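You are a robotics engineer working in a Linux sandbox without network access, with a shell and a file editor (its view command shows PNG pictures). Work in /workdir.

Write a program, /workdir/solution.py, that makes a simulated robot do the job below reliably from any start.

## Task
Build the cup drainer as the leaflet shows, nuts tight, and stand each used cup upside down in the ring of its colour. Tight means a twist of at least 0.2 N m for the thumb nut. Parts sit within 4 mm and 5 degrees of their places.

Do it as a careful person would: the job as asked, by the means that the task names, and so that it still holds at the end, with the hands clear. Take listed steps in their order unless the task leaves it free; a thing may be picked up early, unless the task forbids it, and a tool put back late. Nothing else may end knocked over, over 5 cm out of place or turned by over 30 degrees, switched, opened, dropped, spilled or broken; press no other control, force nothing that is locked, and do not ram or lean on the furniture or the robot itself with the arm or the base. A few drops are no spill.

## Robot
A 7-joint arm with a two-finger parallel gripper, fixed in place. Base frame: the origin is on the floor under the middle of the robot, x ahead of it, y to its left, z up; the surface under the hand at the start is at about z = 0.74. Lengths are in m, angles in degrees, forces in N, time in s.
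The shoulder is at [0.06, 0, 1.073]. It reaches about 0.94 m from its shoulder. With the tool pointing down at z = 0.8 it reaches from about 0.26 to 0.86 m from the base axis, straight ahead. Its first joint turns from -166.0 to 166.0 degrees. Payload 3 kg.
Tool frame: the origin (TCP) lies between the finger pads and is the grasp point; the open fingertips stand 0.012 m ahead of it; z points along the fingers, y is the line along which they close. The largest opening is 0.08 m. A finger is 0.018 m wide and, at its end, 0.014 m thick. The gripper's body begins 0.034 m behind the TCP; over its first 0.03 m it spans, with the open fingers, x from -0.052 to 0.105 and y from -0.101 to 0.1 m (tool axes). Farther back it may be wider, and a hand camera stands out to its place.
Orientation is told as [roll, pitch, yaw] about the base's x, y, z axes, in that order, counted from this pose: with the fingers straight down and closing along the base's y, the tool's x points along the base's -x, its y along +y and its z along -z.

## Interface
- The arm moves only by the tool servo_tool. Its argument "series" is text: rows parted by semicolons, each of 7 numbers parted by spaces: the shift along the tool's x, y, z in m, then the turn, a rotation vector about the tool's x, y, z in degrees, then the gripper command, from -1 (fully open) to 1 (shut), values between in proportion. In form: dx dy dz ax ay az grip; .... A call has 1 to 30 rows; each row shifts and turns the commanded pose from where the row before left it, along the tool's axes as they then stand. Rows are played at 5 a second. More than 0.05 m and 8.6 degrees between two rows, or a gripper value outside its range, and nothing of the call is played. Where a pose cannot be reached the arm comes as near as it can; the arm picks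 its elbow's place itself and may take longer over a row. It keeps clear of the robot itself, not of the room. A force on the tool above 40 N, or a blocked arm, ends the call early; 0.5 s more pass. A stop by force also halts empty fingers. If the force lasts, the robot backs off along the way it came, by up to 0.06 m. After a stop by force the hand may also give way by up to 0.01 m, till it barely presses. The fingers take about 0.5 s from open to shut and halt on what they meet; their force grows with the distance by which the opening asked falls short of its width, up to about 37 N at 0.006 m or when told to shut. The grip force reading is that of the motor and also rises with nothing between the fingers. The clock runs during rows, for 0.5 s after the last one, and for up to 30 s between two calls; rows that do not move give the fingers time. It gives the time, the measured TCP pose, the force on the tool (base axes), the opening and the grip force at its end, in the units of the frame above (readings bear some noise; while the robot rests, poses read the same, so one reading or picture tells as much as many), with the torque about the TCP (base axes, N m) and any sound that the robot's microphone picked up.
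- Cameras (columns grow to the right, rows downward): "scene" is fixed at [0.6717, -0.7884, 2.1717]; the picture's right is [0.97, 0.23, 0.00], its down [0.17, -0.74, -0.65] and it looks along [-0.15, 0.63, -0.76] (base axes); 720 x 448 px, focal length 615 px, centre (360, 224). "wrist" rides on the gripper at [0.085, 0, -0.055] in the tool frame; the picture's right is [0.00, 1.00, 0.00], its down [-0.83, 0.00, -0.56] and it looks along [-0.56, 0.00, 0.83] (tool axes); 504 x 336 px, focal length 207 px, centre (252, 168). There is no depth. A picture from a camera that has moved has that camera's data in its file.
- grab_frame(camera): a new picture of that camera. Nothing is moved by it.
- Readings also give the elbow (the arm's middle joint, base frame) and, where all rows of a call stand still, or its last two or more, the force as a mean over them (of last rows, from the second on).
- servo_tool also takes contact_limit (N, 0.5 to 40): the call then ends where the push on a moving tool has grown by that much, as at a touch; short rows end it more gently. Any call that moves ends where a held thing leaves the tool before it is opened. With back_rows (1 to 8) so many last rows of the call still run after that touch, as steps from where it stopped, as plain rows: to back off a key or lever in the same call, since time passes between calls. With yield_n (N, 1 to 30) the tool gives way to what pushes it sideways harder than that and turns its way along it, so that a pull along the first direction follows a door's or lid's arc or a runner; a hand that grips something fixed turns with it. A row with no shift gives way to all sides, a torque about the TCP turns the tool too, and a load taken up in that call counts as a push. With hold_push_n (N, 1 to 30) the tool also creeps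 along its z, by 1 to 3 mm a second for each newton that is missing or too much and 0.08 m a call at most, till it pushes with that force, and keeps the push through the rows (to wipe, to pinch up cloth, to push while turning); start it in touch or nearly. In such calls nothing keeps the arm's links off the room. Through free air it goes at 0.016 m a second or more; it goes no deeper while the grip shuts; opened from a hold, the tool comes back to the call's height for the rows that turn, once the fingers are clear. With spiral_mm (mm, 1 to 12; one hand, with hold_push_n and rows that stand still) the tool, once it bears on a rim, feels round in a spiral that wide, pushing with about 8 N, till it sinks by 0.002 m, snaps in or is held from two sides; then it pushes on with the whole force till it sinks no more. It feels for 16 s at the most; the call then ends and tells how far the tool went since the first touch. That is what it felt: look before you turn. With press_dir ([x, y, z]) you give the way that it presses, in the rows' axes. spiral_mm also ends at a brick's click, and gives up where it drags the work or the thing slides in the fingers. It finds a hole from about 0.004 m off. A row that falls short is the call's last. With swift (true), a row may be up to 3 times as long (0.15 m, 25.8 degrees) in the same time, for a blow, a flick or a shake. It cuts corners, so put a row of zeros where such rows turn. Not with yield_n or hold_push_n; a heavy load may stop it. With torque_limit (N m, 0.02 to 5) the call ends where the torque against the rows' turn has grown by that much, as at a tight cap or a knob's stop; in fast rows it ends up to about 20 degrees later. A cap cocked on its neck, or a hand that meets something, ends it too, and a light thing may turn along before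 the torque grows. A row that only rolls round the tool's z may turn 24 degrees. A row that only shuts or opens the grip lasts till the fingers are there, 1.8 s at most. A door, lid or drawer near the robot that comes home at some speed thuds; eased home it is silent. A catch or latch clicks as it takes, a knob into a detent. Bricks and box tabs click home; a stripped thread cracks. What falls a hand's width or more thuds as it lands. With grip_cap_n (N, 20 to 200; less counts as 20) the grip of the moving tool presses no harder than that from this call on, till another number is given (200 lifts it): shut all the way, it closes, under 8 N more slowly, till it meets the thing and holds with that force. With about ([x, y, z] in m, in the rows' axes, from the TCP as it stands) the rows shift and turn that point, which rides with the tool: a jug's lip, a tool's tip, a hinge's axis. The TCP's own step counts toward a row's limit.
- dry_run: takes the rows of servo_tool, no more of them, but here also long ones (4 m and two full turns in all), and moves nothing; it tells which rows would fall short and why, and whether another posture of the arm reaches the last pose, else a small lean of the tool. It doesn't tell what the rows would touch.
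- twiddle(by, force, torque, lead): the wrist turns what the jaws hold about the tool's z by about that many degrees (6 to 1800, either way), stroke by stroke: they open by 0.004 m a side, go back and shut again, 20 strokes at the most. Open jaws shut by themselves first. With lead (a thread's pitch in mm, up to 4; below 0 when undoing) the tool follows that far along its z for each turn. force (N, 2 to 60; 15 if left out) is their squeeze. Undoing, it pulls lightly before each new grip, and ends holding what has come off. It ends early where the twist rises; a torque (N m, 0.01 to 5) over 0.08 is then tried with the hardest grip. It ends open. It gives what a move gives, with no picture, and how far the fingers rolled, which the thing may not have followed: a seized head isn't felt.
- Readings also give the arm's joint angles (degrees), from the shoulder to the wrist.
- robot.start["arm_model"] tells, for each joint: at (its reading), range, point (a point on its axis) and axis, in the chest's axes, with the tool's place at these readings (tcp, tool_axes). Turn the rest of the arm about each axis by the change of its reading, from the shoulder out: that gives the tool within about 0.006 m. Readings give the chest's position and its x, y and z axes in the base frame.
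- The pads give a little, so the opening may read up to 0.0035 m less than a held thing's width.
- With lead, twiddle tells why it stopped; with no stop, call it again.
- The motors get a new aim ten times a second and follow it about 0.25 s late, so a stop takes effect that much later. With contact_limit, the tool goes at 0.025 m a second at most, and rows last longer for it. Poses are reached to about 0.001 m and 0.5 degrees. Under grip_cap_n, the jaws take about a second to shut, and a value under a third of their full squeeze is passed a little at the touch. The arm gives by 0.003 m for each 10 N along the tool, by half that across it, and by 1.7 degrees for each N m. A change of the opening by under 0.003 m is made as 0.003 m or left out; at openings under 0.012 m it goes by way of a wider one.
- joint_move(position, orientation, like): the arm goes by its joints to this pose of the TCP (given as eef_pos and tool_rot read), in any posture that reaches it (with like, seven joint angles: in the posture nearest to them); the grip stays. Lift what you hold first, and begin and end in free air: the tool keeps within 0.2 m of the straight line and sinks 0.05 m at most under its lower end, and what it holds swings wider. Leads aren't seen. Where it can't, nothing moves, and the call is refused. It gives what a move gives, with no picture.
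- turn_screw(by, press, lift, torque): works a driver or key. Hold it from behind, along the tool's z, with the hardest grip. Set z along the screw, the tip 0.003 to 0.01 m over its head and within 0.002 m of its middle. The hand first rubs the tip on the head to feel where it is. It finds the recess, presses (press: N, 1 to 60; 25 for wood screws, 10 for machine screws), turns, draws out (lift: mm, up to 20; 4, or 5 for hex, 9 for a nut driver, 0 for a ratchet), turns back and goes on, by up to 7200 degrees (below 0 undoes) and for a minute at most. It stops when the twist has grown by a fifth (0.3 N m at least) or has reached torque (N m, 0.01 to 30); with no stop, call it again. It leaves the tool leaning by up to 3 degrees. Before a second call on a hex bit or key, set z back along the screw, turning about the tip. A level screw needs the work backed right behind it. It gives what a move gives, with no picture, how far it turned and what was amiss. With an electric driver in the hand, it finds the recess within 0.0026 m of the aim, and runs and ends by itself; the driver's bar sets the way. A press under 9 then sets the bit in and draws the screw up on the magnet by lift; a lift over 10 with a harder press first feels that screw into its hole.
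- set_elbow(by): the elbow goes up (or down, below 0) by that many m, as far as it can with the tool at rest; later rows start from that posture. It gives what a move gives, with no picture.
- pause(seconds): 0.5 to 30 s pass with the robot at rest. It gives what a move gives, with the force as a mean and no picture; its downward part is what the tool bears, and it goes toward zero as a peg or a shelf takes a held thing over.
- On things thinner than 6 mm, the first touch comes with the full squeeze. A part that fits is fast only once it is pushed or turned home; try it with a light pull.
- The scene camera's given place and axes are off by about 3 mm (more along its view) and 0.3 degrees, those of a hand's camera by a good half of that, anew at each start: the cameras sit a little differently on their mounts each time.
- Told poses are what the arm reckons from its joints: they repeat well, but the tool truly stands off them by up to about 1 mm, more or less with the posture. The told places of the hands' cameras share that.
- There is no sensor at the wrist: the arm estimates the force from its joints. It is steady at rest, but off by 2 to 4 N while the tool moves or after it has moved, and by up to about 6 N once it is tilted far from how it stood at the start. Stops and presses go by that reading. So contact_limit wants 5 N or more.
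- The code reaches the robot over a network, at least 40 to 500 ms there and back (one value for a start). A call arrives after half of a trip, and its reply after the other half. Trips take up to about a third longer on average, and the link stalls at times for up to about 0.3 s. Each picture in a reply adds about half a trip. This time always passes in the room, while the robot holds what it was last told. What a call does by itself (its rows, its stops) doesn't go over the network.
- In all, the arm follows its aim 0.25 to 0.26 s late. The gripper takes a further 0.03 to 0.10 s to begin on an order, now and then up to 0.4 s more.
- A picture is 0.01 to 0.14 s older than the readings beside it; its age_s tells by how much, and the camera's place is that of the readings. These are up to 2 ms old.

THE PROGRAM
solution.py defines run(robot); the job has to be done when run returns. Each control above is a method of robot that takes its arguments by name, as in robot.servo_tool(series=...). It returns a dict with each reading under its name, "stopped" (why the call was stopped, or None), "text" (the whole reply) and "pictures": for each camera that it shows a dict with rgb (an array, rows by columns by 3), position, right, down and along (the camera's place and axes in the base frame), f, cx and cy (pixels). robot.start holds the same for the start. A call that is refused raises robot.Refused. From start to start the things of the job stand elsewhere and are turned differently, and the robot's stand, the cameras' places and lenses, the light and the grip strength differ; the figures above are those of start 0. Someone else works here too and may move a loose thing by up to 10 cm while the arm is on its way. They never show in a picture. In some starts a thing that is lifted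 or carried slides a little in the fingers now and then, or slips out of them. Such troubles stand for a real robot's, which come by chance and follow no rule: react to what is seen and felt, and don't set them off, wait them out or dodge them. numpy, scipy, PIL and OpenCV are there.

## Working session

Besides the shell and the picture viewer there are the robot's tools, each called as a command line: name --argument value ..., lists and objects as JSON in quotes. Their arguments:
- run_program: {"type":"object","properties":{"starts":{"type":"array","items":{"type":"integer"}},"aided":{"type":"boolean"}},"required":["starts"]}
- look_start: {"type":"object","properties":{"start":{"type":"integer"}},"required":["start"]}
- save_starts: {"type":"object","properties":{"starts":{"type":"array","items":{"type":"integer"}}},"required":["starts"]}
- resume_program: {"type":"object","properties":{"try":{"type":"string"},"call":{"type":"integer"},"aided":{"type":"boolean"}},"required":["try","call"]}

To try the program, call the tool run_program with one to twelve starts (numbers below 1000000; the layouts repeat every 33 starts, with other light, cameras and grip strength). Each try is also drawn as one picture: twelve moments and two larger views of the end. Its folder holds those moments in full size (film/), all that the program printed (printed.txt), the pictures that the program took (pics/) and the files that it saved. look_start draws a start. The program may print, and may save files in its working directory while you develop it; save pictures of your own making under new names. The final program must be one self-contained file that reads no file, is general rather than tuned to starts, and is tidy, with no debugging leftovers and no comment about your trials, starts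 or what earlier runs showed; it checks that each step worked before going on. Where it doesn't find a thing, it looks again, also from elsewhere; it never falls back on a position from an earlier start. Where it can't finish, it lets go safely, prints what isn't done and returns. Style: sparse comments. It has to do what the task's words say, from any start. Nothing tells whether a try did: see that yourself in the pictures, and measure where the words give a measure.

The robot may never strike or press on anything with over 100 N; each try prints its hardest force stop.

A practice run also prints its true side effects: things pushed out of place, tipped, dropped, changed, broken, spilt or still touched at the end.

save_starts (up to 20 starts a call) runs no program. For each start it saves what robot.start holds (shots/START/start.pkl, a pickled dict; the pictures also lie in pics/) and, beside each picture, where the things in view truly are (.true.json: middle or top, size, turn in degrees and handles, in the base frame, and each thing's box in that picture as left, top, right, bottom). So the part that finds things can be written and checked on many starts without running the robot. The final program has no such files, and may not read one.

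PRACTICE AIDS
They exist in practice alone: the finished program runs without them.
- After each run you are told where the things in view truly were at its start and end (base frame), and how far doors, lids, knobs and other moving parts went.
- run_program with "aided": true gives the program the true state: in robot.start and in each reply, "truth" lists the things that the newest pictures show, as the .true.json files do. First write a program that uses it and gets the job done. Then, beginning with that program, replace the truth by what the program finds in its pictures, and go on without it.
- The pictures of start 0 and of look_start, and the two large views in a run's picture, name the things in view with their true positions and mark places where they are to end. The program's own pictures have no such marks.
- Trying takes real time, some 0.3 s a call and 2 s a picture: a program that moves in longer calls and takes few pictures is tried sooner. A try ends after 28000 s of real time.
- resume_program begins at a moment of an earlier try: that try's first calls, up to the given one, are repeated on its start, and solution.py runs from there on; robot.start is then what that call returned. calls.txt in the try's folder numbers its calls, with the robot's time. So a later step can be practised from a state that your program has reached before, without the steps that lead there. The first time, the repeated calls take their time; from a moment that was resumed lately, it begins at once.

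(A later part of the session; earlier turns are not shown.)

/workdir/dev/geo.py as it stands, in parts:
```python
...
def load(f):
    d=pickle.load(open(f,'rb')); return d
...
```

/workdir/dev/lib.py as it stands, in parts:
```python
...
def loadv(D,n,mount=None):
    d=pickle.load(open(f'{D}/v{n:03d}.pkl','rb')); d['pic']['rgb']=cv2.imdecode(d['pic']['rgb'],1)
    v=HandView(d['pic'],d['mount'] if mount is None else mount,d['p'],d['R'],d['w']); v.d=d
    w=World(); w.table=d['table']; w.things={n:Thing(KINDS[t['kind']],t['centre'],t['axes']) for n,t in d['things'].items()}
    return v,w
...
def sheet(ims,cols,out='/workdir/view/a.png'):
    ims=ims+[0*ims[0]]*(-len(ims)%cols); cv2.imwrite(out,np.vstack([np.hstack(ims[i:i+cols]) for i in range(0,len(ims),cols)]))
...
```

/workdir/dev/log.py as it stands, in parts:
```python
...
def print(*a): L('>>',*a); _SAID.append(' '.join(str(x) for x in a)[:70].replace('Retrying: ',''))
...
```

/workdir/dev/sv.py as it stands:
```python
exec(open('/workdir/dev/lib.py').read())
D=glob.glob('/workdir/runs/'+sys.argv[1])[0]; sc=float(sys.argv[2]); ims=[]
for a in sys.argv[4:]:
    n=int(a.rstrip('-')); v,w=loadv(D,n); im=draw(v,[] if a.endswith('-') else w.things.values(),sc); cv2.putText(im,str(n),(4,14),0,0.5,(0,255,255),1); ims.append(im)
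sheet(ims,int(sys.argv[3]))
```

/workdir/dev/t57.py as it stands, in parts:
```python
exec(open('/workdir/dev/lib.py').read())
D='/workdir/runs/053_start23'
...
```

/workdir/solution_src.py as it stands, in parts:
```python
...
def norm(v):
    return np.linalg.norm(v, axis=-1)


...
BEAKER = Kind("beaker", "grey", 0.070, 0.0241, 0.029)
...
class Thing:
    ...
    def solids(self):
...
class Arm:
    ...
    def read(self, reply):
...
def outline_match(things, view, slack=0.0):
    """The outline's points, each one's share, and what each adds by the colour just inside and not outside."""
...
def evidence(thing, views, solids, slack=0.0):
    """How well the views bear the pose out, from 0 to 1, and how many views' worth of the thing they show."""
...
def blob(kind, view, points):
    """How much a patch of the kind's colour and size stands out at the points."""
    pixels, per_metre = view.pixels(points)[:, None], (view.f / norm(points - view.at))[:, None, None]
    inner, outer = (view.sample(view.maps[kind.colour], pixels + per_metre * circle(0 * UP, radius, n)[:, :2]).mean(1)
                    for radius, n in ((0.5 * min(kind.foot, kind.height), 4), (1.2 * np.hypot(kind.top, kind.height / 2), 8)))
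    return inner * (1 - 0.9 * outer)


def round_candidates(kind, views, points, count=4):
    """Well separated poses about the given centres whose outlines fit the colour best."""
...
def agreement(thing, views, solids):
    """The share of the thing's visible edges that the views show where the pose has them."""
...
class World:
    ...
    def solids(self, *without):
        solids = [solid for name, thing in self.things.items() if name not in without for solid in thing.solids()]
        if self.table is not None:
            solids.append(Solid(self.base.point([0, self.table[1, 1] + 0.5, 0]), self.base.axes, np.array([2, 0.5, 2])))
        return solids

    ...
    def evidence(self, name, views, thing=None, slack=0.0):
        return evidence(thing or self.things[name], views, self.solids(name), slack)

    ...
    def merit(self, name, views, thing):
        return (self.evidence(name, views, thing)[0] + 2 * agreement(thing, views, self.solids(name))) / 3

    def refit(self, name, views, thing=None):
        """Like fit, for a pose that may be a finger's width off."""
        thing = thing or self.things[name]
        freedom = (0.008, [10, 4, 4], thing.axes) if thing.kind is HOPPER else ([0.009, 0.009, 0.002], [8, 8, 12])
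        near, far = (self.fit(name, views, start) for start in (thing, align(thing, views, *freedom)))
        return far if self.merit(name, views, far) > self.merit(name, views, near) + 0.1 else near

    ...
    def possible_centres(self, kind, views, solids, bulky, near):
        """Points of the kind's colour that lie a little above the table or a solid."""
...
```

run_program --starts '[100,101,102,103,104,105,106,107]'

```text
start 100: the program ran to its end; ended at 1220 s after 601 calls; force stops 0; side effects: none; picture: runs/054_start100/film.png
truly, at the start (base frame, m): catch beaker middle [0.52, 0.509, 0.775], turned 60.0 degrees; drain hopper middle [0.266, 0.437, 0.765], turned -40.0 degrees; spacer tube middle [0.279, 0.301, 0.777], turned -94.0 degrees; spacer tube middle [0.65, 0.467, 0.777], turned -162.0 degrees; used orange cup middle [0.181, 0.72, 0.78], turned 83.0 degrees; used teal cup middle [0.341, 0.664, 0.78], turned -157.0 degrees; used green cup middle [0.086, 0.609, 0.78], turned 46.0 degrees; thumb nut middle [0.413, 0.618, 0.747], turned 30.0 degrees; thumb nut middle [0.612, 0.405, 0.747], turned -155.0 degrees; peg board middle [0.523, 0.403, 0.753], turned -45.0 degrees; red mailer left inner wall middle [0.525, 0.246, 0.741], turned to 0.0 degrees (shut 90.0, open 0.0); red mailer left wall top middle [0.547, 0.223, 0.741], turned to 0.0 degrees (shut 90.0, open 0.0)
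truly, at the end (base frame, m): catch beaker middle [0.34, 0.538, 0.795], turned 15.0 degrees; drain hopper middle [0.339, 0.538, 0.86], turned -45.0 degrees; spacer tube middle [0.44, 0.437, 0.797], turned -145.0 degrees; spacer tube middle [0.24, 0.638, 0.797], turned -123.0 degrees; used orange cup middle [0.282, 0.596, 0.917], turned 129.0 degrees; used teal cup middle [0.34, 0.537, 0.917], turned -150.0 degrees; used green cup middle [0.397, 0.48, 0.917], turned 52.0 degrees; thumb nut middle [0.239, 0.638, 0.884], turned -33.0 degrees; thumb nut middle [0.44, 0.437, 0.884], turned -165.0 degrees; peg board middle [0.523, 0.403, 0.753], turned -45.0 degrees; drainer leaflet middle [0.518, 0.778, 0.873], turned -37.0 degrees
truly, parts that move: red mailer left inner wall turns from 90 (shut) to 0 (open) degrees: 0 at the start, 0 to 0 on the way, -0 at the end; red mailer left wall top turns from 90 (shut) to 0 (open) degrees: 0 at the start, 0 to 0 on the way, -0 at the end; red mailer left outer wall turns from 90 (shut) to 0 (open) degrees: -0 at the start, -0 to -0 on the way, 0 at the end; red mailer left back ear turns from 90 (shut) to 0 (open) degrees: 0 at the start, 0 to 0 on the way, 0 at the end; red mailer left front ear turns from 90 (shut) to 0 (open) degrees: -0 at the start, -0 to -0 on the way, -0 at the end; red mailer left lid wing turns from 90 (shut) to 0 (open) degrees: 0 at the start, -0.1 to 0 on the way, -0.1 at the end; red mailer back wall turns from 90 (shut) to 0 (open) degrees: -0 at the start, -0 to -0 on the way, 0 at the end; red mailer right outer wall turns from 90 (shut) to 0 (open) degrees: -0 at the start, -0 to -0 on the way, -0 at the end
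the fingers met something on the way to the beaker x1 | The drainer is built and the cups stand in their rings. x1

start 101: the program ran to its end; ended at 1019 s after 562 calls; force stops 0; side effects: none; picture: runs/054_start101/film.png
truly, at the start (base frame, m): catch beaker middle [0.497, 0.123, 0.775], turned 58.0 degrees; drain hopper middle [0.32, 0.284, 0.765], turned -37.0 degrees; spacer tube middle [0.455, 0.477, 0.777], turned 84.0 degrees; spacer tube middle [0.719, 0.367, 0.777], turned -172.0 degrees; used orange cup middle [0.365, 0.561, 0.78], turned 35.0 degrees; used teal cup middle [0.235, 0.57, 0.78], turned -56.0 degrees; used green cup middle [0.142, 0.459, 0.78], turned 127.0 degrees; thumb nut middle [0.727, 0.239, 0.747], turned 65.0 degrees; thumb nut middle [0.573, 0.414, 0.747], turned -164.0 degrees
truly, at the end (base frame, m): catch beaker middle [0.411, 0.396, 0.795], turned 43.0 degrees; drain hopper middle [0.411, 0.395, 0.86], turned -45.0 degrees; spacer tube middle [0.31, 0.496, 0.797], turned 129.0 degrees; spacer tube middle [0.511, 0.296, 0.797], turned 123.0 degrees; used orange cup middle [0.353, 0.453, 0.917], turned 89.0 degrees; used teal cup middle [0.411, 0.394, 0.917], turned 180.0 degrees; used green cup middle [0.469, 0.336, 0.917], turned -23.0 degrees; thumb nut middle [0.31, 0.496, 0.884], turned 100.0 degrees; thumb nut middle [0.511, 0.296, 0.884], turned 136.0 degrees; drainer leaflet middle [0.589, 0.633, 0.873], turned -47.0 degrees; peg board middle [0.594, 0.262, 0.753], turned -45.0 degrees
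truly, parts that move: red mailer left inner wall turns from 90 (shut) to 0 (open) degrees: 0 at the start, 0 to 0 on the way, -0 at the end; red mailer left wall top turns from 90 (shut) to 0 (open) degrees: 0 at the start, 0 to 0 on the way, -0 at the end; red mailer left outer wall turns from 90 (shut) to 0 (open) degrees: -0 at the start, -0 to -0 on the way, 0 at the end; red mailer left back ear turns from 90 (shut) to 0 (open) degrees: 0 at the start, -0.1 to 0 on the way, -0 at the end; red mailer left front ear turns from 90 (shut) to 0 (open) degrees: -0 at the start, -0 to -0 on the way, -0 at the end; red mailer left lid wing turns from 90 (shut) to 0 (open) degrees: 0 at the start, 0 to 0 on the way, -0 at the end; red mailer back wall turns from 90 (shut) to 0 (open) degrees: -0 at the start, -0.1 to -0 on the way, -0.1 at the end; red mailer front wall turns from 90 (shut) to 0 (open) degrees: 0 at the start, 0 to 0 on the way, 0 at the end
The drainer is built and the cups stand in their rings. x1

start 102: the program ran to its end; ended at 1239 s after 681 calls; force stops 0; side effects: none; picture: runs/054_start102/film.png
truly, at the start (base frame, m): catch beaker middle [0.632, 0.442, 0.775], turned -157.0 degrees; drain hopper middle [0.397, 0.304, 0.765], turned -44.0 degrees; spacer tube middle [0.532, 0.165, 0.777], turned -55.0 degrees; spacer tube middle [0.684, 0.186, 0.777], turned 48.0 degrees; used orange cup middle [0.308, 0.548, 0.78], turned -140.0 degrees; used teal cup middle [0.442, 0.617, 0.78], turned -94.0 degrees; used green cup middle [0.214, 0.458, 0.78], turned 122.0 degrees; thumb nut middle [0.639, 0.274, 0.757], turned 152.0 degrees; thumb nut middle [0.591, 0.135, 0.747], turned -44.0 degrees; peg board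 middle [0.67, 0.278, 0.753], turned -38.0 degrees
truly, at the end (base frame, m): catch beaker middle [0.481, 0.396, 0.795], turned -53.0 degrees; drain hopper middle [0.482, 0.396, 0.86], turned -45.0 degrees; spacer tube middle [0.582, 0.295, 0.797], turned -98.0 degrees; spacer tube middle [0.38, 0.496, 0.797], turned 46.0 degrees; used orange cup middle [0.423, 0.454, 0.917], turned -108.0 degrees; used teal cup middle [0.482, 0.396, 0.917], turned 169.0 degrees; used green cup middle [0.539, 0.339, 0.917], turned -46.0 degrees; thumb nut middle [0.38, 0.496, 0.884], turned 90.0 degrees; thumb nut middle [0.581, 0.296, 0.884], turned -12.0 degrees; drainer leaflet middle [0.701, 0.618, 0.873], turned -44.0 degrees
truly, parts that move: red mailer left inner wall turns from 90 (shut) to 0 (open) degrees: 0 at the start, 0 to 0.2 on the way, 0.2 at the end; red mailer left wall top turns from 90 (shut) to 0 (open) degrees: 0 at the start, -0.1 to 0 on the way, -0.1 at the end; red mailer left outer wall turns from 90 (shut) to 0 (open) degrees: -0 at the start, -0 to -0 on the way, 0 at the end; red mailer left back ear turns from 90 (shut) to 0 (open) degrees: 0 at the start, 0 to 0 on the way, -0 at the end; red mailer left front ear turns from 90 (shut) to 0 (open) degrees: -0 at the start, -0 to -0 on the way, -0 at the end; red mailer left lid wing turns from 90 (shut) to 0 (open) degrees: 0 at the start, 0 to 0 on the way, -0 at the end; red mailer back wall turns from 90 (shut) to 0 (open) degrees: -0 at the start, -0 to -0 on the way, 0 at the end; red mailer lid turns from 90 (shut) to 0 (open) degrees: 0 at the start, 0 to 0 on the way, 0 at the end
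The drainer is built and the cups stand in their rings. x1

start 103: the program ran to its end; ended at 1254 s after 694 calls; force stops 0; side effects: none; picture: runs/054_start103/film.png
truly, at the start (base frame, m): catch beaker middle [0.556, 0.102, 0.775], turned -2.0 degrees; drain hopper middle [0.385, 0.329, 0.765], turned -43.0 degrees; spacer tube middle [0.6, 0.366, 0.77], turned 40.0 degrees; spacer tube middle [0.64, 0.228, 0.777], turned 159.0 degrees; used orange cup middle [0.454, 0.623, 0.78], turned -62.0 degrees; used teal cup middle [0.357, 0.686, 0.78], turned -49.0 degrees; used green cup middle [0.22, 0.531, 0.78], turned -153.0 degrees; thumb nut middle [0.557, 0.531, 0.747], turned 175.0 degrees; thumb nut middle [0.616, 0.441, 0.747], turned -89.0 degrees; red mailer left front ear middle [0.658, 0.064, 0.741], turned to -0.0 degrees (shut 90.0, open 0.0)
truly, at the end (base frame, m): catch beaker middle [0.481, 0.467, 0.795], turned 23.0 degrees; drain hopper middle [0.481, 0.467, 0.86], turned -45.0 degrees; spacer tube middle [0.582, 0.366, 0.797], turned 146.0 degrees; spacer tube middle [0.38, 0.567, 0.797], turned -158.0 degrees; used orange cup middle [0.424, 0.525, 0.917], turned 170.0 degrees; used teal cup middle [0.48, 0.467, 0.917], turned -167.0 degrees; used green cup middle [0.54, 0.409, 0.917], turned 129.0 degrees; thumb nut middle [0.581, 0.366, 0.884], turned 19.0 degrees; thumb nut middle [0.38, 0.567, 0.884], turned -94.0 degrees; drainer leaflet middle [0.65, 0.691, 0.873], turned -52.0 degrees; peg board middle [0.639, 0.329, 0.753], turned -43.0 degrees
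truly, parts that move: red mailer left front ear turns from 90 (shut) to 0 (open) degrees: -0 at the start, -0 to -0 on the way, -0 at the end; red mailer left inner wall turns from 90 (shut) to 0 (open) degrees: 0 at the start, 0 to 0 on the way, 0 at the end; red mailer left wall top turns from 90 (shut) to 0 (open) degrees: 0 at the start, 0 to 0 on the way, -0 at the end; red mailer left outer wall turns from 90 (shut) to 0 (open) degrees: -0 at the start, -0 to -0 on the way, 0 at the end; red mailer left back ear turns from 90 (shut) to 0 (open) degrees: 0 at the start, 0 to 0 on the way, 0 at the end; red mailer left lid wing turns from 90 (shut) to 0 (open) degrees: 0 at the start, 0 to 0 on the way, 0 at the end; red mailer back wall turns from 90 (shut) to 0 (open) degrees: -0 at the start, -0 to -0 on the way, -0 at the end; red mailer front wall turns from 90 (shut) to 0 (open) degrees: 0 at the start, 0 to 0 on the way, 0 at the end
The drainer is built and the cups stand in their rings. x1

start 104: the program ran to its end; ended at 1086 s after 592 calls; force stops 0; side effects: none; picture: runs/054_start104/film.png
truly, at the start (base frame, m): catch beaker middle [0.82, 0.439, 0.775], turned 179.0 degrees; drain hopper middle [0.421, 0.468, 0.765], turned 138.0 degrees; spacer tube middle [0.49, 0.639, 0.777], turned 139.0 degrees; spacer tube middle [0.606, 0.586, 0.777], turned 103.0 degrees; used orange cup middle [0.306, 0.68, 0.78], turned 72.0 degrees; used teal cup middle [0.38, 0.762, 0.78], turned 75.0 degrees; used green cup middle [0.195, 0.597, 0.78], turned 37.0 degrees; thumb nut middle [0.256, 0.505, 0.747], turned -110.0 degrees; thumb nut middle [0.602, 0.353, 0.757], turned -90.0 degrees
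truly, at the end (base frame, m): catch beaker middle [0.48, 0.537, 0.795], turned -47.0 degrees; drain hopper middle [0.48, 0.537, 0.86], turned -45.0 degrees; spacer tube middle [0.381, 0.638, 0.797], turned 163.0 degrees; spacer tube middle [0.581, 0.437, 0.797], turned 78.0 degrees; used orange cup middle [0.423, 0.595, 0.917], turned 109.0 degrees; used teal cup middle [0.481, 0.537, 0.917], turned 104.0 degrees; used green cup middle [0.538, 0.479, 0.917], turned -46.0 degrees; thumb nut middle [0.581, 0.437, 0.884], turned -93.0 degrees; thumb nut middle [0.38, 0.638, 0.884], turned -59.0 degrees; peg board middle [0.66, 0.408, 0.753], turned -48.0 degrees; drainer leaflet middle [0.706, 0.755, 0.873], turned -49.0 degrees
truly, parts that move: red mailer left inner wall turns from 90 (shut) to 0 (open) degrees: 0 at the start, 0 to 0.1 on the way, 0.1 at the end; red mailer left wall top turns from 90 (shut) to 0 (open) degrees: 0 at the start, -0.1 to 0 on the way, -0.1 at the end; red mailer left outer wall turns from 90 (shut) to 0 (open) degrees: -0 at the start, -0 to -0 on the way, 0 at the end; red mailer left back ear turns from 90 (shut) to 0 (open) degrees: 0 at the start, 0 to 0 on the way, 0 at the end; red mailer left front ear turns from 90 (shut) to 0 (open) degrees: -0 at the start, -0 to -0 on the way, 0 at the end; red mailer left lid wing turns from 90 (shut) to 0 (open) degrees: 0 at the start, 0 to 0 on the way, -0 at the end; red mailer back wall turns from 90 (shut) to 0 (open) degrees: -0 at the start, -0 to -0 on the way, -0 at the end; red mailer front wall turns from 90 (shut) to 0 (open) degrees: 0 at the start, 0 to 0 on the way, 0 at the end
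not where it was: second nut x1 | The drainer is built and the cups stand in their rings. x1

start 105: the program ran to its end; ended at 1388 s after 645 calls; force stops 0; side effects: none; picture: runs/054_start105/film.png
truly, at the start (base frame, m): catch beaker middle [0.741, 0.429, 0.775], turned 73.0 degrees; drain hopper middle [0.378, 0.412, 0.765], turned -50.0 degrees; spacer tube middle [0.425, 0.695, 0.777], turned -11.0 degrees; spacer tube middle [0.504, 0.602, 0.777], turned -137.0 degrees; used orange cup middle [0.248, 0.713, 0.78], turned 125.0 degrees; used teal cup middle [0.314, 0.817, 0.78], turned -126.0 degrees; used green cup middle [0.168, 0.631, 0.78], turned 24.0 degrees; thumb nut middle [0.776, 0.517, 0.747], turned -21.0 degrees; thumb nut middle [0.318, 0.597, 0.747], turned 126.0 degrees; red mailer left inner wall middle [0.631, 0.282, 0.741], turned to 0.0 degrees (shut 90.0, open 0.0); red mailer left front ear middle [0.623, 0.17, 0.741], turned to -0.0 degrees (shut 90.0, open 0.0); red mailer left wall top middle [0.653, 0.259, 0.741], turned to 0.0 degrees (shut 90.0, open 0.0); peg board middle [0.629, 0.438, 0.753], turned -45.0 degrees; red mailer left outer wall middle [0.677, 0.235, 0.741], turned to -0.0 degrees (shut 90.0, open 0.0)
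truly, at the end (base frame, m): drain hopper middle [0.445, 0.573, 0.86], turned -45.0 degrees; spacer tube middle [0.345, 0.673, 0.797], turned 25.0 degrees; used orange cup middle [0.387, 0.631, 0.917], turned 95.0 degrees; used teal cup middle [0.446, 0.574, 0.917], turned -8.0 degrees; used green cup middle [0.503, 0.516, 0.917], turned -159.0 degrees; thumb nut middle [0.345, 0.673, 0.884], turned 88.0 degrees; thumb nut middle [0.546, 0.472, 0.884], turned -146.0 degrees; peg board middle [0.629, 0.438, 0.753], turned -45.0 degrees; drainer leaflet middle [0.647, 0.817, 0.873], turned -51.0 degrees
truly, parts that move: red mailer left inner wall turns from 90 (shut) to 0 (open) degrees: 0 at the start, 0 to 0.1 on the way, 0 at the end; red mailer left front ear turns from 90 (shut) to 0 (open) degrees: -0 at the start, -0 to -0 on the way, -0 at the end; red mailer left wall top turns from 90 (shut) to 0 (open) degrees: 0 at the start, -0.1 to 0 on the way, -0 at the end; red mailer left outer wall turns from 90 (shut) to 0 (open) degrees: -0 at the start, -0 to 0.1 on the way, 0 at the end; red mailer left back ear turns from 90 (shut) to 0 (open) degrees: 0 at the start, 0 to 0 on the way, -0 at the end; red mailer left lid wing turns from 90 (shut) to 0 (open) degrees: 0 at the start, 0 to 0 on the way, 0 at the end; red mailer back wall turns from 90 (shut) to 0 (open) degrees: -0 at the start, -0 to -0 on the way, -0 at the end; red mailer lid turns from 90 (shut) to 0 (open) degrees: -0 at the start, -0 to -0 on the way, 0 at the end
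The drainer is built and the cups stand in their rings. x1

start 106: the program ran to its end; ended at 1275 s after 634 calls; force stops 0; side effects: none; picture: runs/054_start106/film.png
truly, at the start (base frame, m): catch beaker middle [0.546, 0.038, 0.775], turned 99.0 degrees; drain hopper middle [0.385, 0.196, 0.765], turned -37.0 degrees; spacer tube middle [0.811, 0.226, 0.777], turned -165.0 degrees; spacer tube middle [0.76, 0.106, 0.777], turned 146.0 degrees; used orange cup middle [0.282, 0.457, 0.78], turned 76.0 degrees; used teal cup middle [0.495, 0.461, 0.78], turned 82.0 degrees; used green cup middle [0.391, 0.575, 0.78], turned 174.0 degrees; thumb nut middle [0.745, 0.197, 0.747], turned -162.0 degrees; thumb nut middle [0.582, 0.35, 0.747], turned 69.0 degrees
truly, at the end (base frame, m): catch beaker middle [0.481, 0.325, 0.795], turned 43.0 degrees; drain hopper middle [0.48, 0.325, 0.86], turned -45.0 degrees; spacer tube middle [0.581, 0.225, 0.797], turned -53.0 degrees; spacer tube middle [0.38, 0.426, 0.797], turned 149.0 degrees; used orange cup middle [0.422, 0.383, 0.917], turned -60.0 degrees; used teal cup middle [0.481, 0.325, 0.917], turned -49.0 degrees; used green cup middle [0.539, 0.267, 0.917], turned 173.0 degrees; thumb nut middle [0.38, 0.426, 0.884], turned -177.0 degrees; thumb nut middle [0.581, 0.225, 0.884], turned -1.0 degrees; drainer leaflet middle [0.687, 0.535, 0.873], turned -41.0 degrees; peg board middle [0.665, 0.191, 0.753], turned -45.0 degrees
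truly, parts that move: red mailer left inner wall turns from 90 (shut) to 0 (open) degrees: 0 at the start, 0 to 0 on the way, -0 at the end; red mailer left wall top turns from 90 (shut) to 0 (open) degrees: 0 at the start, 0 to 0 on the way, -0 at the end; red mailer left outer wall turns from 90 (shut) to 0 (open) degrees: -0 at the start, -0 to -0 on the way, 0 at the end; red mailer left back ear turns from 90 (shut) to 0 (open) degrees: 0 at the start, 0 to 0 on the way, 0 at the end; red mailer left front ear turns from 90 (shut) to 0 (open) degrees: -0 at the start, -0 to -0 on the way, -0 at the end; red mailer left lid wing turns from 90 (shut) to 0 (open) degrees: 0 at the start, 0 to 0 on the way, 0 at the end; red mailer front wall turns from 90 (shut) to 0 (open) degrees: 0 at the start, 0 to 0 on the way, 0 at the end; red mailer lid turns from 90 (shut) to 0 (open) degrees: -0 at the start, -0 to -0 on the way, -0 at the end
not where it was: beaker x1 | The drainer is built and the cups stand in their rings. x1

start 107: the program ran to its end; ended at 1246 s after 657 calls; force stops 0; side effects: none; picture: runs/054_start107/film.png
truly, at the start (base frame, m): catch beaker middle [0.542, 0.308, 0.775], turned 164.0 degrees; drain hopper middle [0.167, 0.349, 0.765], turned -38.0 degrees; spacer tube middle [0.278, 0.361, 0.777], turned 18.0 degrees; spacer tube middle [0.335, 0.105, 0.78], turned 17.0 degrees; used orange cup middle [0.169, 0.683, 0.78], turned 167.0 degrees; used teal cup middle [0.279, 0.615, 0.78], turned 127.0 degrees; used green cup middle [0.021, 0.524, 0.78], turned 40.0 degrees; thumb nut middle [0.463, 0.388, 0.757], turned 147.0 degrees; thumb nut middle [0.369, 0.477, 0.747], turned -82.0 degrees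; red mailer left wall top middle [0.4, 0.102, 0.742], turned to -0.0 degrees (shut 90.0, open 0.0); red mailer left inner wall middle [0.371, 0.116, 0.741], turned to -0.0 degrees (shut 90.0, open 0.0); red mailer left outer wall middle [0.429, 0.088, 0.742], turned to 0.0 degrees (shut 90.0, open 0.0); red mailer left front ear middle [0.4, 0.008, 0.741], turned to -0.0 degrees (shut 90.0, open 0.0); red mailer left back ear middle [0.474, 0.161, 0.742], turned to 0.0 degrees (shut 90.0, open 0.0); red mailer middle [0.536, 0.036, 0.741], turned -26.0 degrees; red mailer front wall middle [0.498, -0.041, 0.741], turned to 0.0 degrees (shut 90.0, open 0.0)
truly, at the end (base frame, m): catch beaker middle [0.269, 0.467, 0.795], turned 140.0 degrees; drain hopper middle [0.269, 0.467, 0.86], turned -45.0 degrees; spacer tube middle [0.169, 0.567, 0.797], turned 58.0 degrees; used orange cup middle [0.211, 0.525, 0.917], turned 110.0 degrees; used teal cup middle [0.269, 0.467, 0.917], turned -19.0 degrees; used green cup middle [0.327, 0.409, 0.917], turned 152.0 degrees; thumb nut middle [0.369, 0.366, 0.884], turned 53.0 degrees; thumb nut middle [0.168, 0.567, 0.884], turned 149.0 degrees; peg board middle [0.441, 0.335, 0.753], turned -48.0 degrees; drainer leaflet middle [0.494, 0.657, 0.873], turned -52.0 degrees
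truly, parts that move: red mailer left wall top turns from 90 (shut) to 0 (open) degrees: -0 at the start, -0 to -0 on the way, -0 at the end; red mailer left inner wall turns from 90 (shut) to 0 (open) degrees: -0 at the start, -0 to -0 on the way, 0 at the end; red mailer left outer wall turns from 90 (shut) to 0 (open) degrees: 0 at the start, 0 to 0 on the way, 0 at the end; red mailer left front ear turns from 90 (shut) to 0 (open) degrees: -0 at the start, -0 to -0 on the way, -0 at the end; red mailer left back ear turns from 90 (shut) to 0 (open) degrees: 0 at the start, 0 to 0 on the way, 0 at the end; red mailer front wall turns from 90 (shut) to 0 (open) degrees: 0 at the start, 0 to 0 on the way, 0 at the end; red mailer left lid wing turns from 90 (shut) to 0 (open) degrees: 0 at the start, 0 to 0.1 on the way, 0 at the end; red mailer lid turns from 90 (shut) to 0 (open) degrees: -0 at the start, -0.1 to -0 on the way, 0 at the end
not where it was: orange cup x1 | The drainer is built and the cups stand in their rings. x1
```

View /workdir/runs/054_start105/film.png

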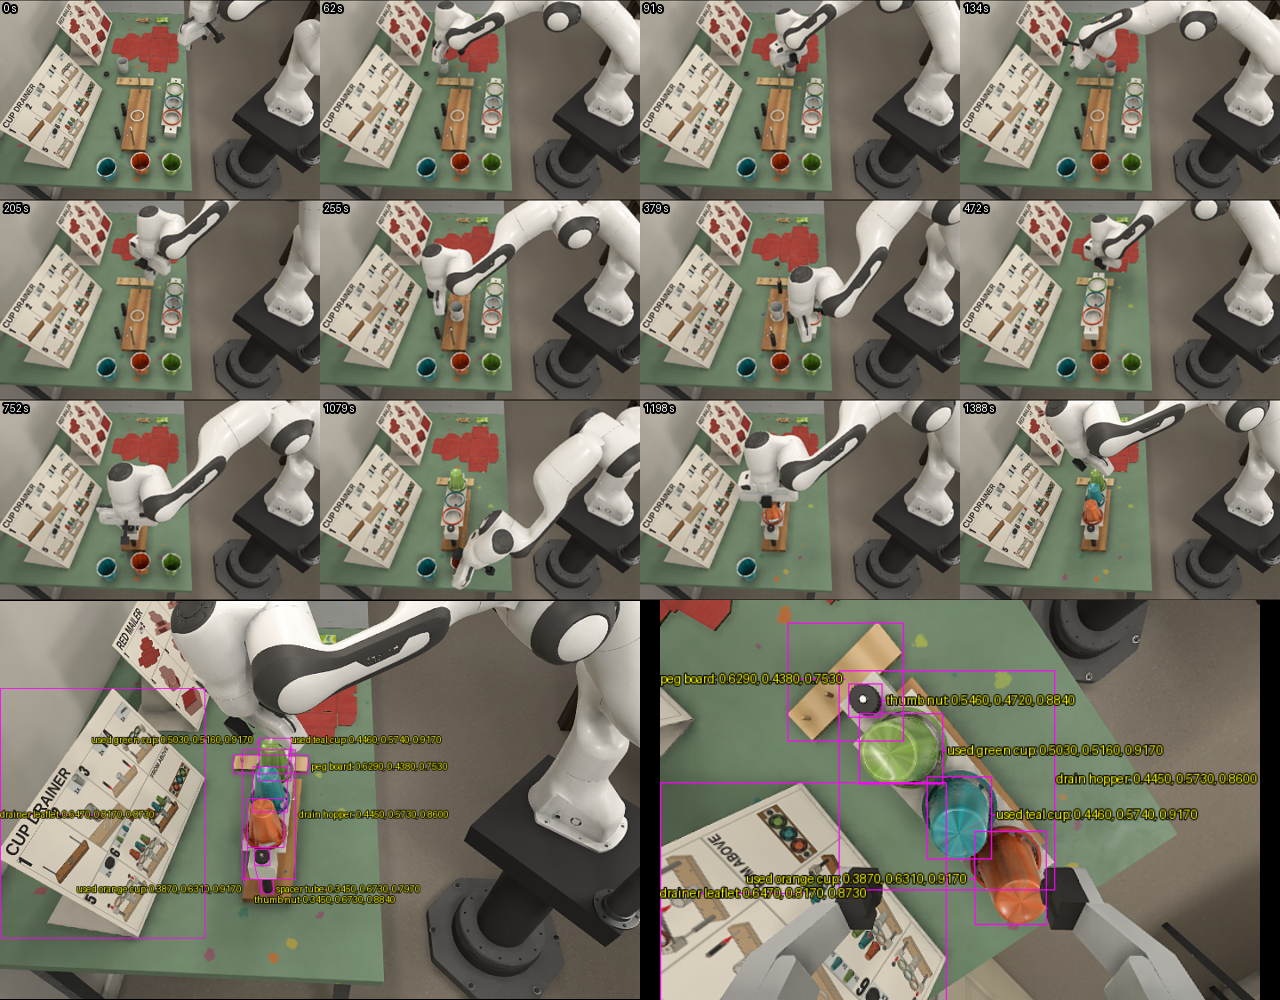

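```bash
cd /workdir; for s in 105 107; do grep -a "inspected" runs/054_start$s/log.txt | tail -1 | cut -c1-300; done; for s in 100 101 102 103 104 105 106 107; do tail -1 runs/054_start$s/log.txt; done; grep -a -B6 -A12 "fingers met" runs/054_start100/log.txt | cut -c1-170; ls runs/054_start105 | head -5; ls runs/054_start105/film
```

```text
 inspected bea 0.00/0.0 a0.00-; sec 0.00/0.0 a0.00-; fir 0.00/0.0 a0.00-; hop 0.71/0.9 a0.72-; sec 0.54/1.0 a0.86-; fir 0.83/1.0 a0.88-; gre 0.62/0.9 a0.60-; ora 0.54/0.9 a0.54-; tea 0.74/1.0 a0.74-;
 inspected bea 0.00/0.0 a0.00-; fir 0.00/0.0 a0.00-; sec 0.00/0.0 a0.00-; hop 0.67/0.9 a0.71-; fir 0.95/1.0 a0.88-; sec 0.44/1.0 a0.82-; ora 0.60/0.9 a0.63-; gre 0.59/0.8 a0.56-; tea 0.69/1.0 a0.67-;
end 1219.2 cpu 188.709923055
end 1018.5 cpu 163.631560713
end 1238.5 cpu 211.004614282
end 1253.8 cpu 263.68469832600005
end 1085.5 cpu 191.497207829
end 1387.2 cpu 254.732668315
end 1274.2 cpu 189.848437435
end 1246.2 cpu 221.87257677099998
[c17 v5 t22 cpu53] FETCH beaker 
[c17 v5 t22 cpu54] take [ 0.  0. 20.] lean-0.0 side0.0 yaw90 tilt0 roll0 cost0.1 q [ 48  45   0  94   0  41 -42]
  watch v6 0.94/1.0 a0.94 - 
[c24 v6 t63 cpu54] SEARCH beaker
 find beaker False  
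 find beaker True 0.87/5.5 a0.87 -
>> Retrying: the fingers met something on the way to the beaker
[c64 v17 t120 cpu65] FETCH beaker 
[c64 v17 t120 cpu65] take [ 0.  0. 20.] lean-0.0 side0.0 yaw80 tilt0 roll0 cost0.2 q [ 47  54   0  77   0  49 -33]
  watch v18 0.69/1.0 a0.84 - 
  watch v19 0.54/1.0 a0.72 - 
  hold v20 0.69/0.7 a0.81 [-0.2  0.4 20.5] lean-0.2 side-0.3 w 0.0557 40.6 -
[c78 v20 t145 cpu66] put base [0.    0.    0.035] tilt0
  hold v21 0.60/0.7 a0.82 [-0.2  0.4 20.5] lean-0.2 side-0.3 w 0.0554 41.4 -
  sighted base [-0.5  0.8 -0.4] -0.03
  lower True [0.6 0.5 0.8] yaw35 tilt-0 roll0
  left v22 0.78/0.8 a0.71 off [0.8 0.3 0.1] -
[c91 v22 t161 cpu67] inspect
 inspected bea 0.84/1.6 a0.79-;
calls.txt
film
film.png
log.txt
pics
00_0s.png
01_62s.png
02_91s.png
03_134s.png
04_205s.png
05_255s.png
06_379s.png
07_472s.png
08_752s.png
09_1079s.png
10_1198s.png
11_1388s.png
```

```bash
cd /workdir; python dev/sv.py 054_start100 0.75 3 6 7 8 9 10 18 >/dev/null 2>&1; python - <<'E'
import pickle
for n in (6,7,18):
    d=pickle.load(open(f'/workdir/runs/054_start100/v{n:03d}.pkl','rb')); print(n,d['things']['beaker']['centre'].round(3),d['things']['beaker']['axes'][:,2].round(2),d['p'].round(3))
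E
sed -n 17,26p runs/054_start100/calls.txt
```

```text
6 [0.519 0.508 0.776] [-0. -0.  1.] [0.519 0.508 0.891]
7 [0.519 0.508 0.776] [ 0. -0.  1.] [0.51  0.499 0.98 ]
18 [0.566 0.536 0.776] [-0. -0.  1.] [0.566 0.535 0.89 ]
17 22.7 s grab_frame
18 54.0 s servo_tool
19 56.0 s joint_move
20 57.0 s servo_tool
21 57.3 s grab_frame
22 58.9 s servo_tool
23 61.4 s servo_tool
24 62.8 s servo_tool
25 64.0 s servo_tool
26 66.3 s joint_move
```

View /workdir/view/a.png

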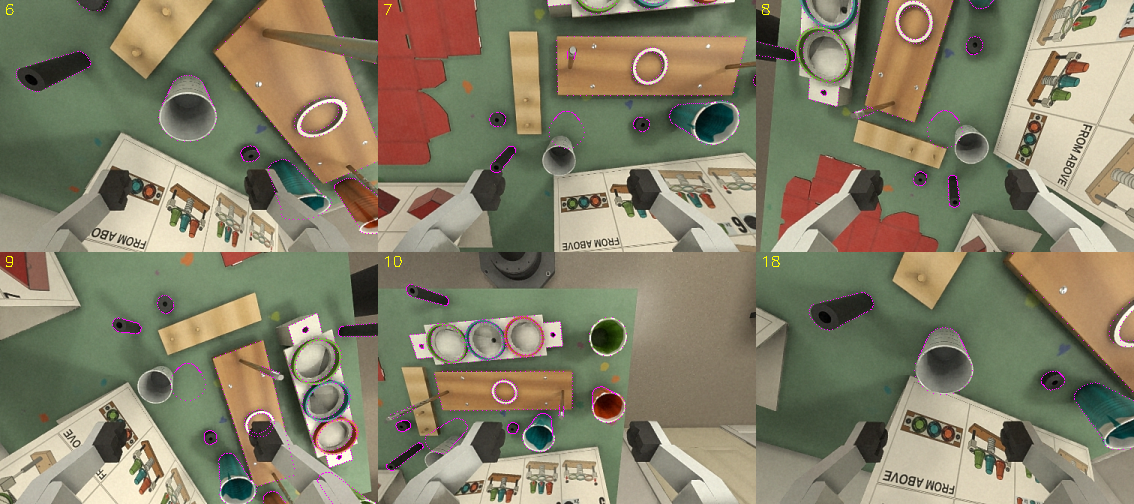

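```bash
cd /workdir; cat > dev/t58.py <<'E'
exec(open('/workdir/dev/lib.py').read())
D='/workdir/runs/054_start100'
V=[loadv(D,i)[0] for i in (7,8,9)]; w=loadv(D,9)[1]; true=loadv(D,18)[1].things['beaker']
name='beaker'; kind=BEAKER; solids=w.solids(name); bulky=[s for s in solids if s.half[0]>0.005]
near=w.things[name].centre
pts=w.possible_centres(kind,V,solids,bulky,near); print(len(pts),norm(pts-true.centre).min())
cover=sum(blob(kind,v,pts) for v in V); i=np.argmin(norm(pts-true.centre)); print('cover',cover[i],(cover>cover[i]).sum(),cover.max())
for g in round_candidates(kind,V,pts):
    t=w.refit(name,V,g); print(g.centre,g.tilt,t.centre,t.tilt,w.merit(name,V,t),evidence(t,V,solids))
print('true',w.merit(name,V,true),evidence(true,V,solids),[outline_match(true,v,0.3*kind.foot)[2].sum() for v in V],agreement(true,V,solids))
sheet([np.repeat((v.maps['grey']*255).astype(np.uint8)[::2,::2,None],3,2) for v in V],3)
E
python dev/t58.py
```

```text
469 0.01385797818603974
cover 1.7732745 35 2.2829254
[0.5754 0.5502 0.7841] 85.99582705929863 [0.5732 0.5486 0.7835] 80.08799504503709 0.29579461167779847 (np.float64(0.3387594297225824), np.float64(3.0))
[0.5966 0.5997 0.7741] 85.99582705929863 [0.5965 0.5999 0.774 ] 81.35208752747165 0.31757411904194033 (np.float64(0.23512799667854023), np.float64(2.8672069303337246))
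[0.5471 0.6774 0.844 ] 0.00011459665254114654 [0.55   0.6795 0.8437] 0.00011459665254114654 0.22459125940374128 (np.float64(0.178909443122165), np.float64(1.9162744127888711))
[0.5895 0.5784 0.7741] 0.00011459665254114654 [0.589  0.5808 0.7738] 0.00011459347208369784 0.1644507713742398 (np.float64(0.18831499373507485), np.float64(3.0))
true 0.9202483010119767 (np.float64(0.9500791735326486), np.float64(3.0)) [np.float64(0.8015016292512782), np.float64(0.9348141235898131), np.float64(0.8306616621962217)] 0.905332864751641
```

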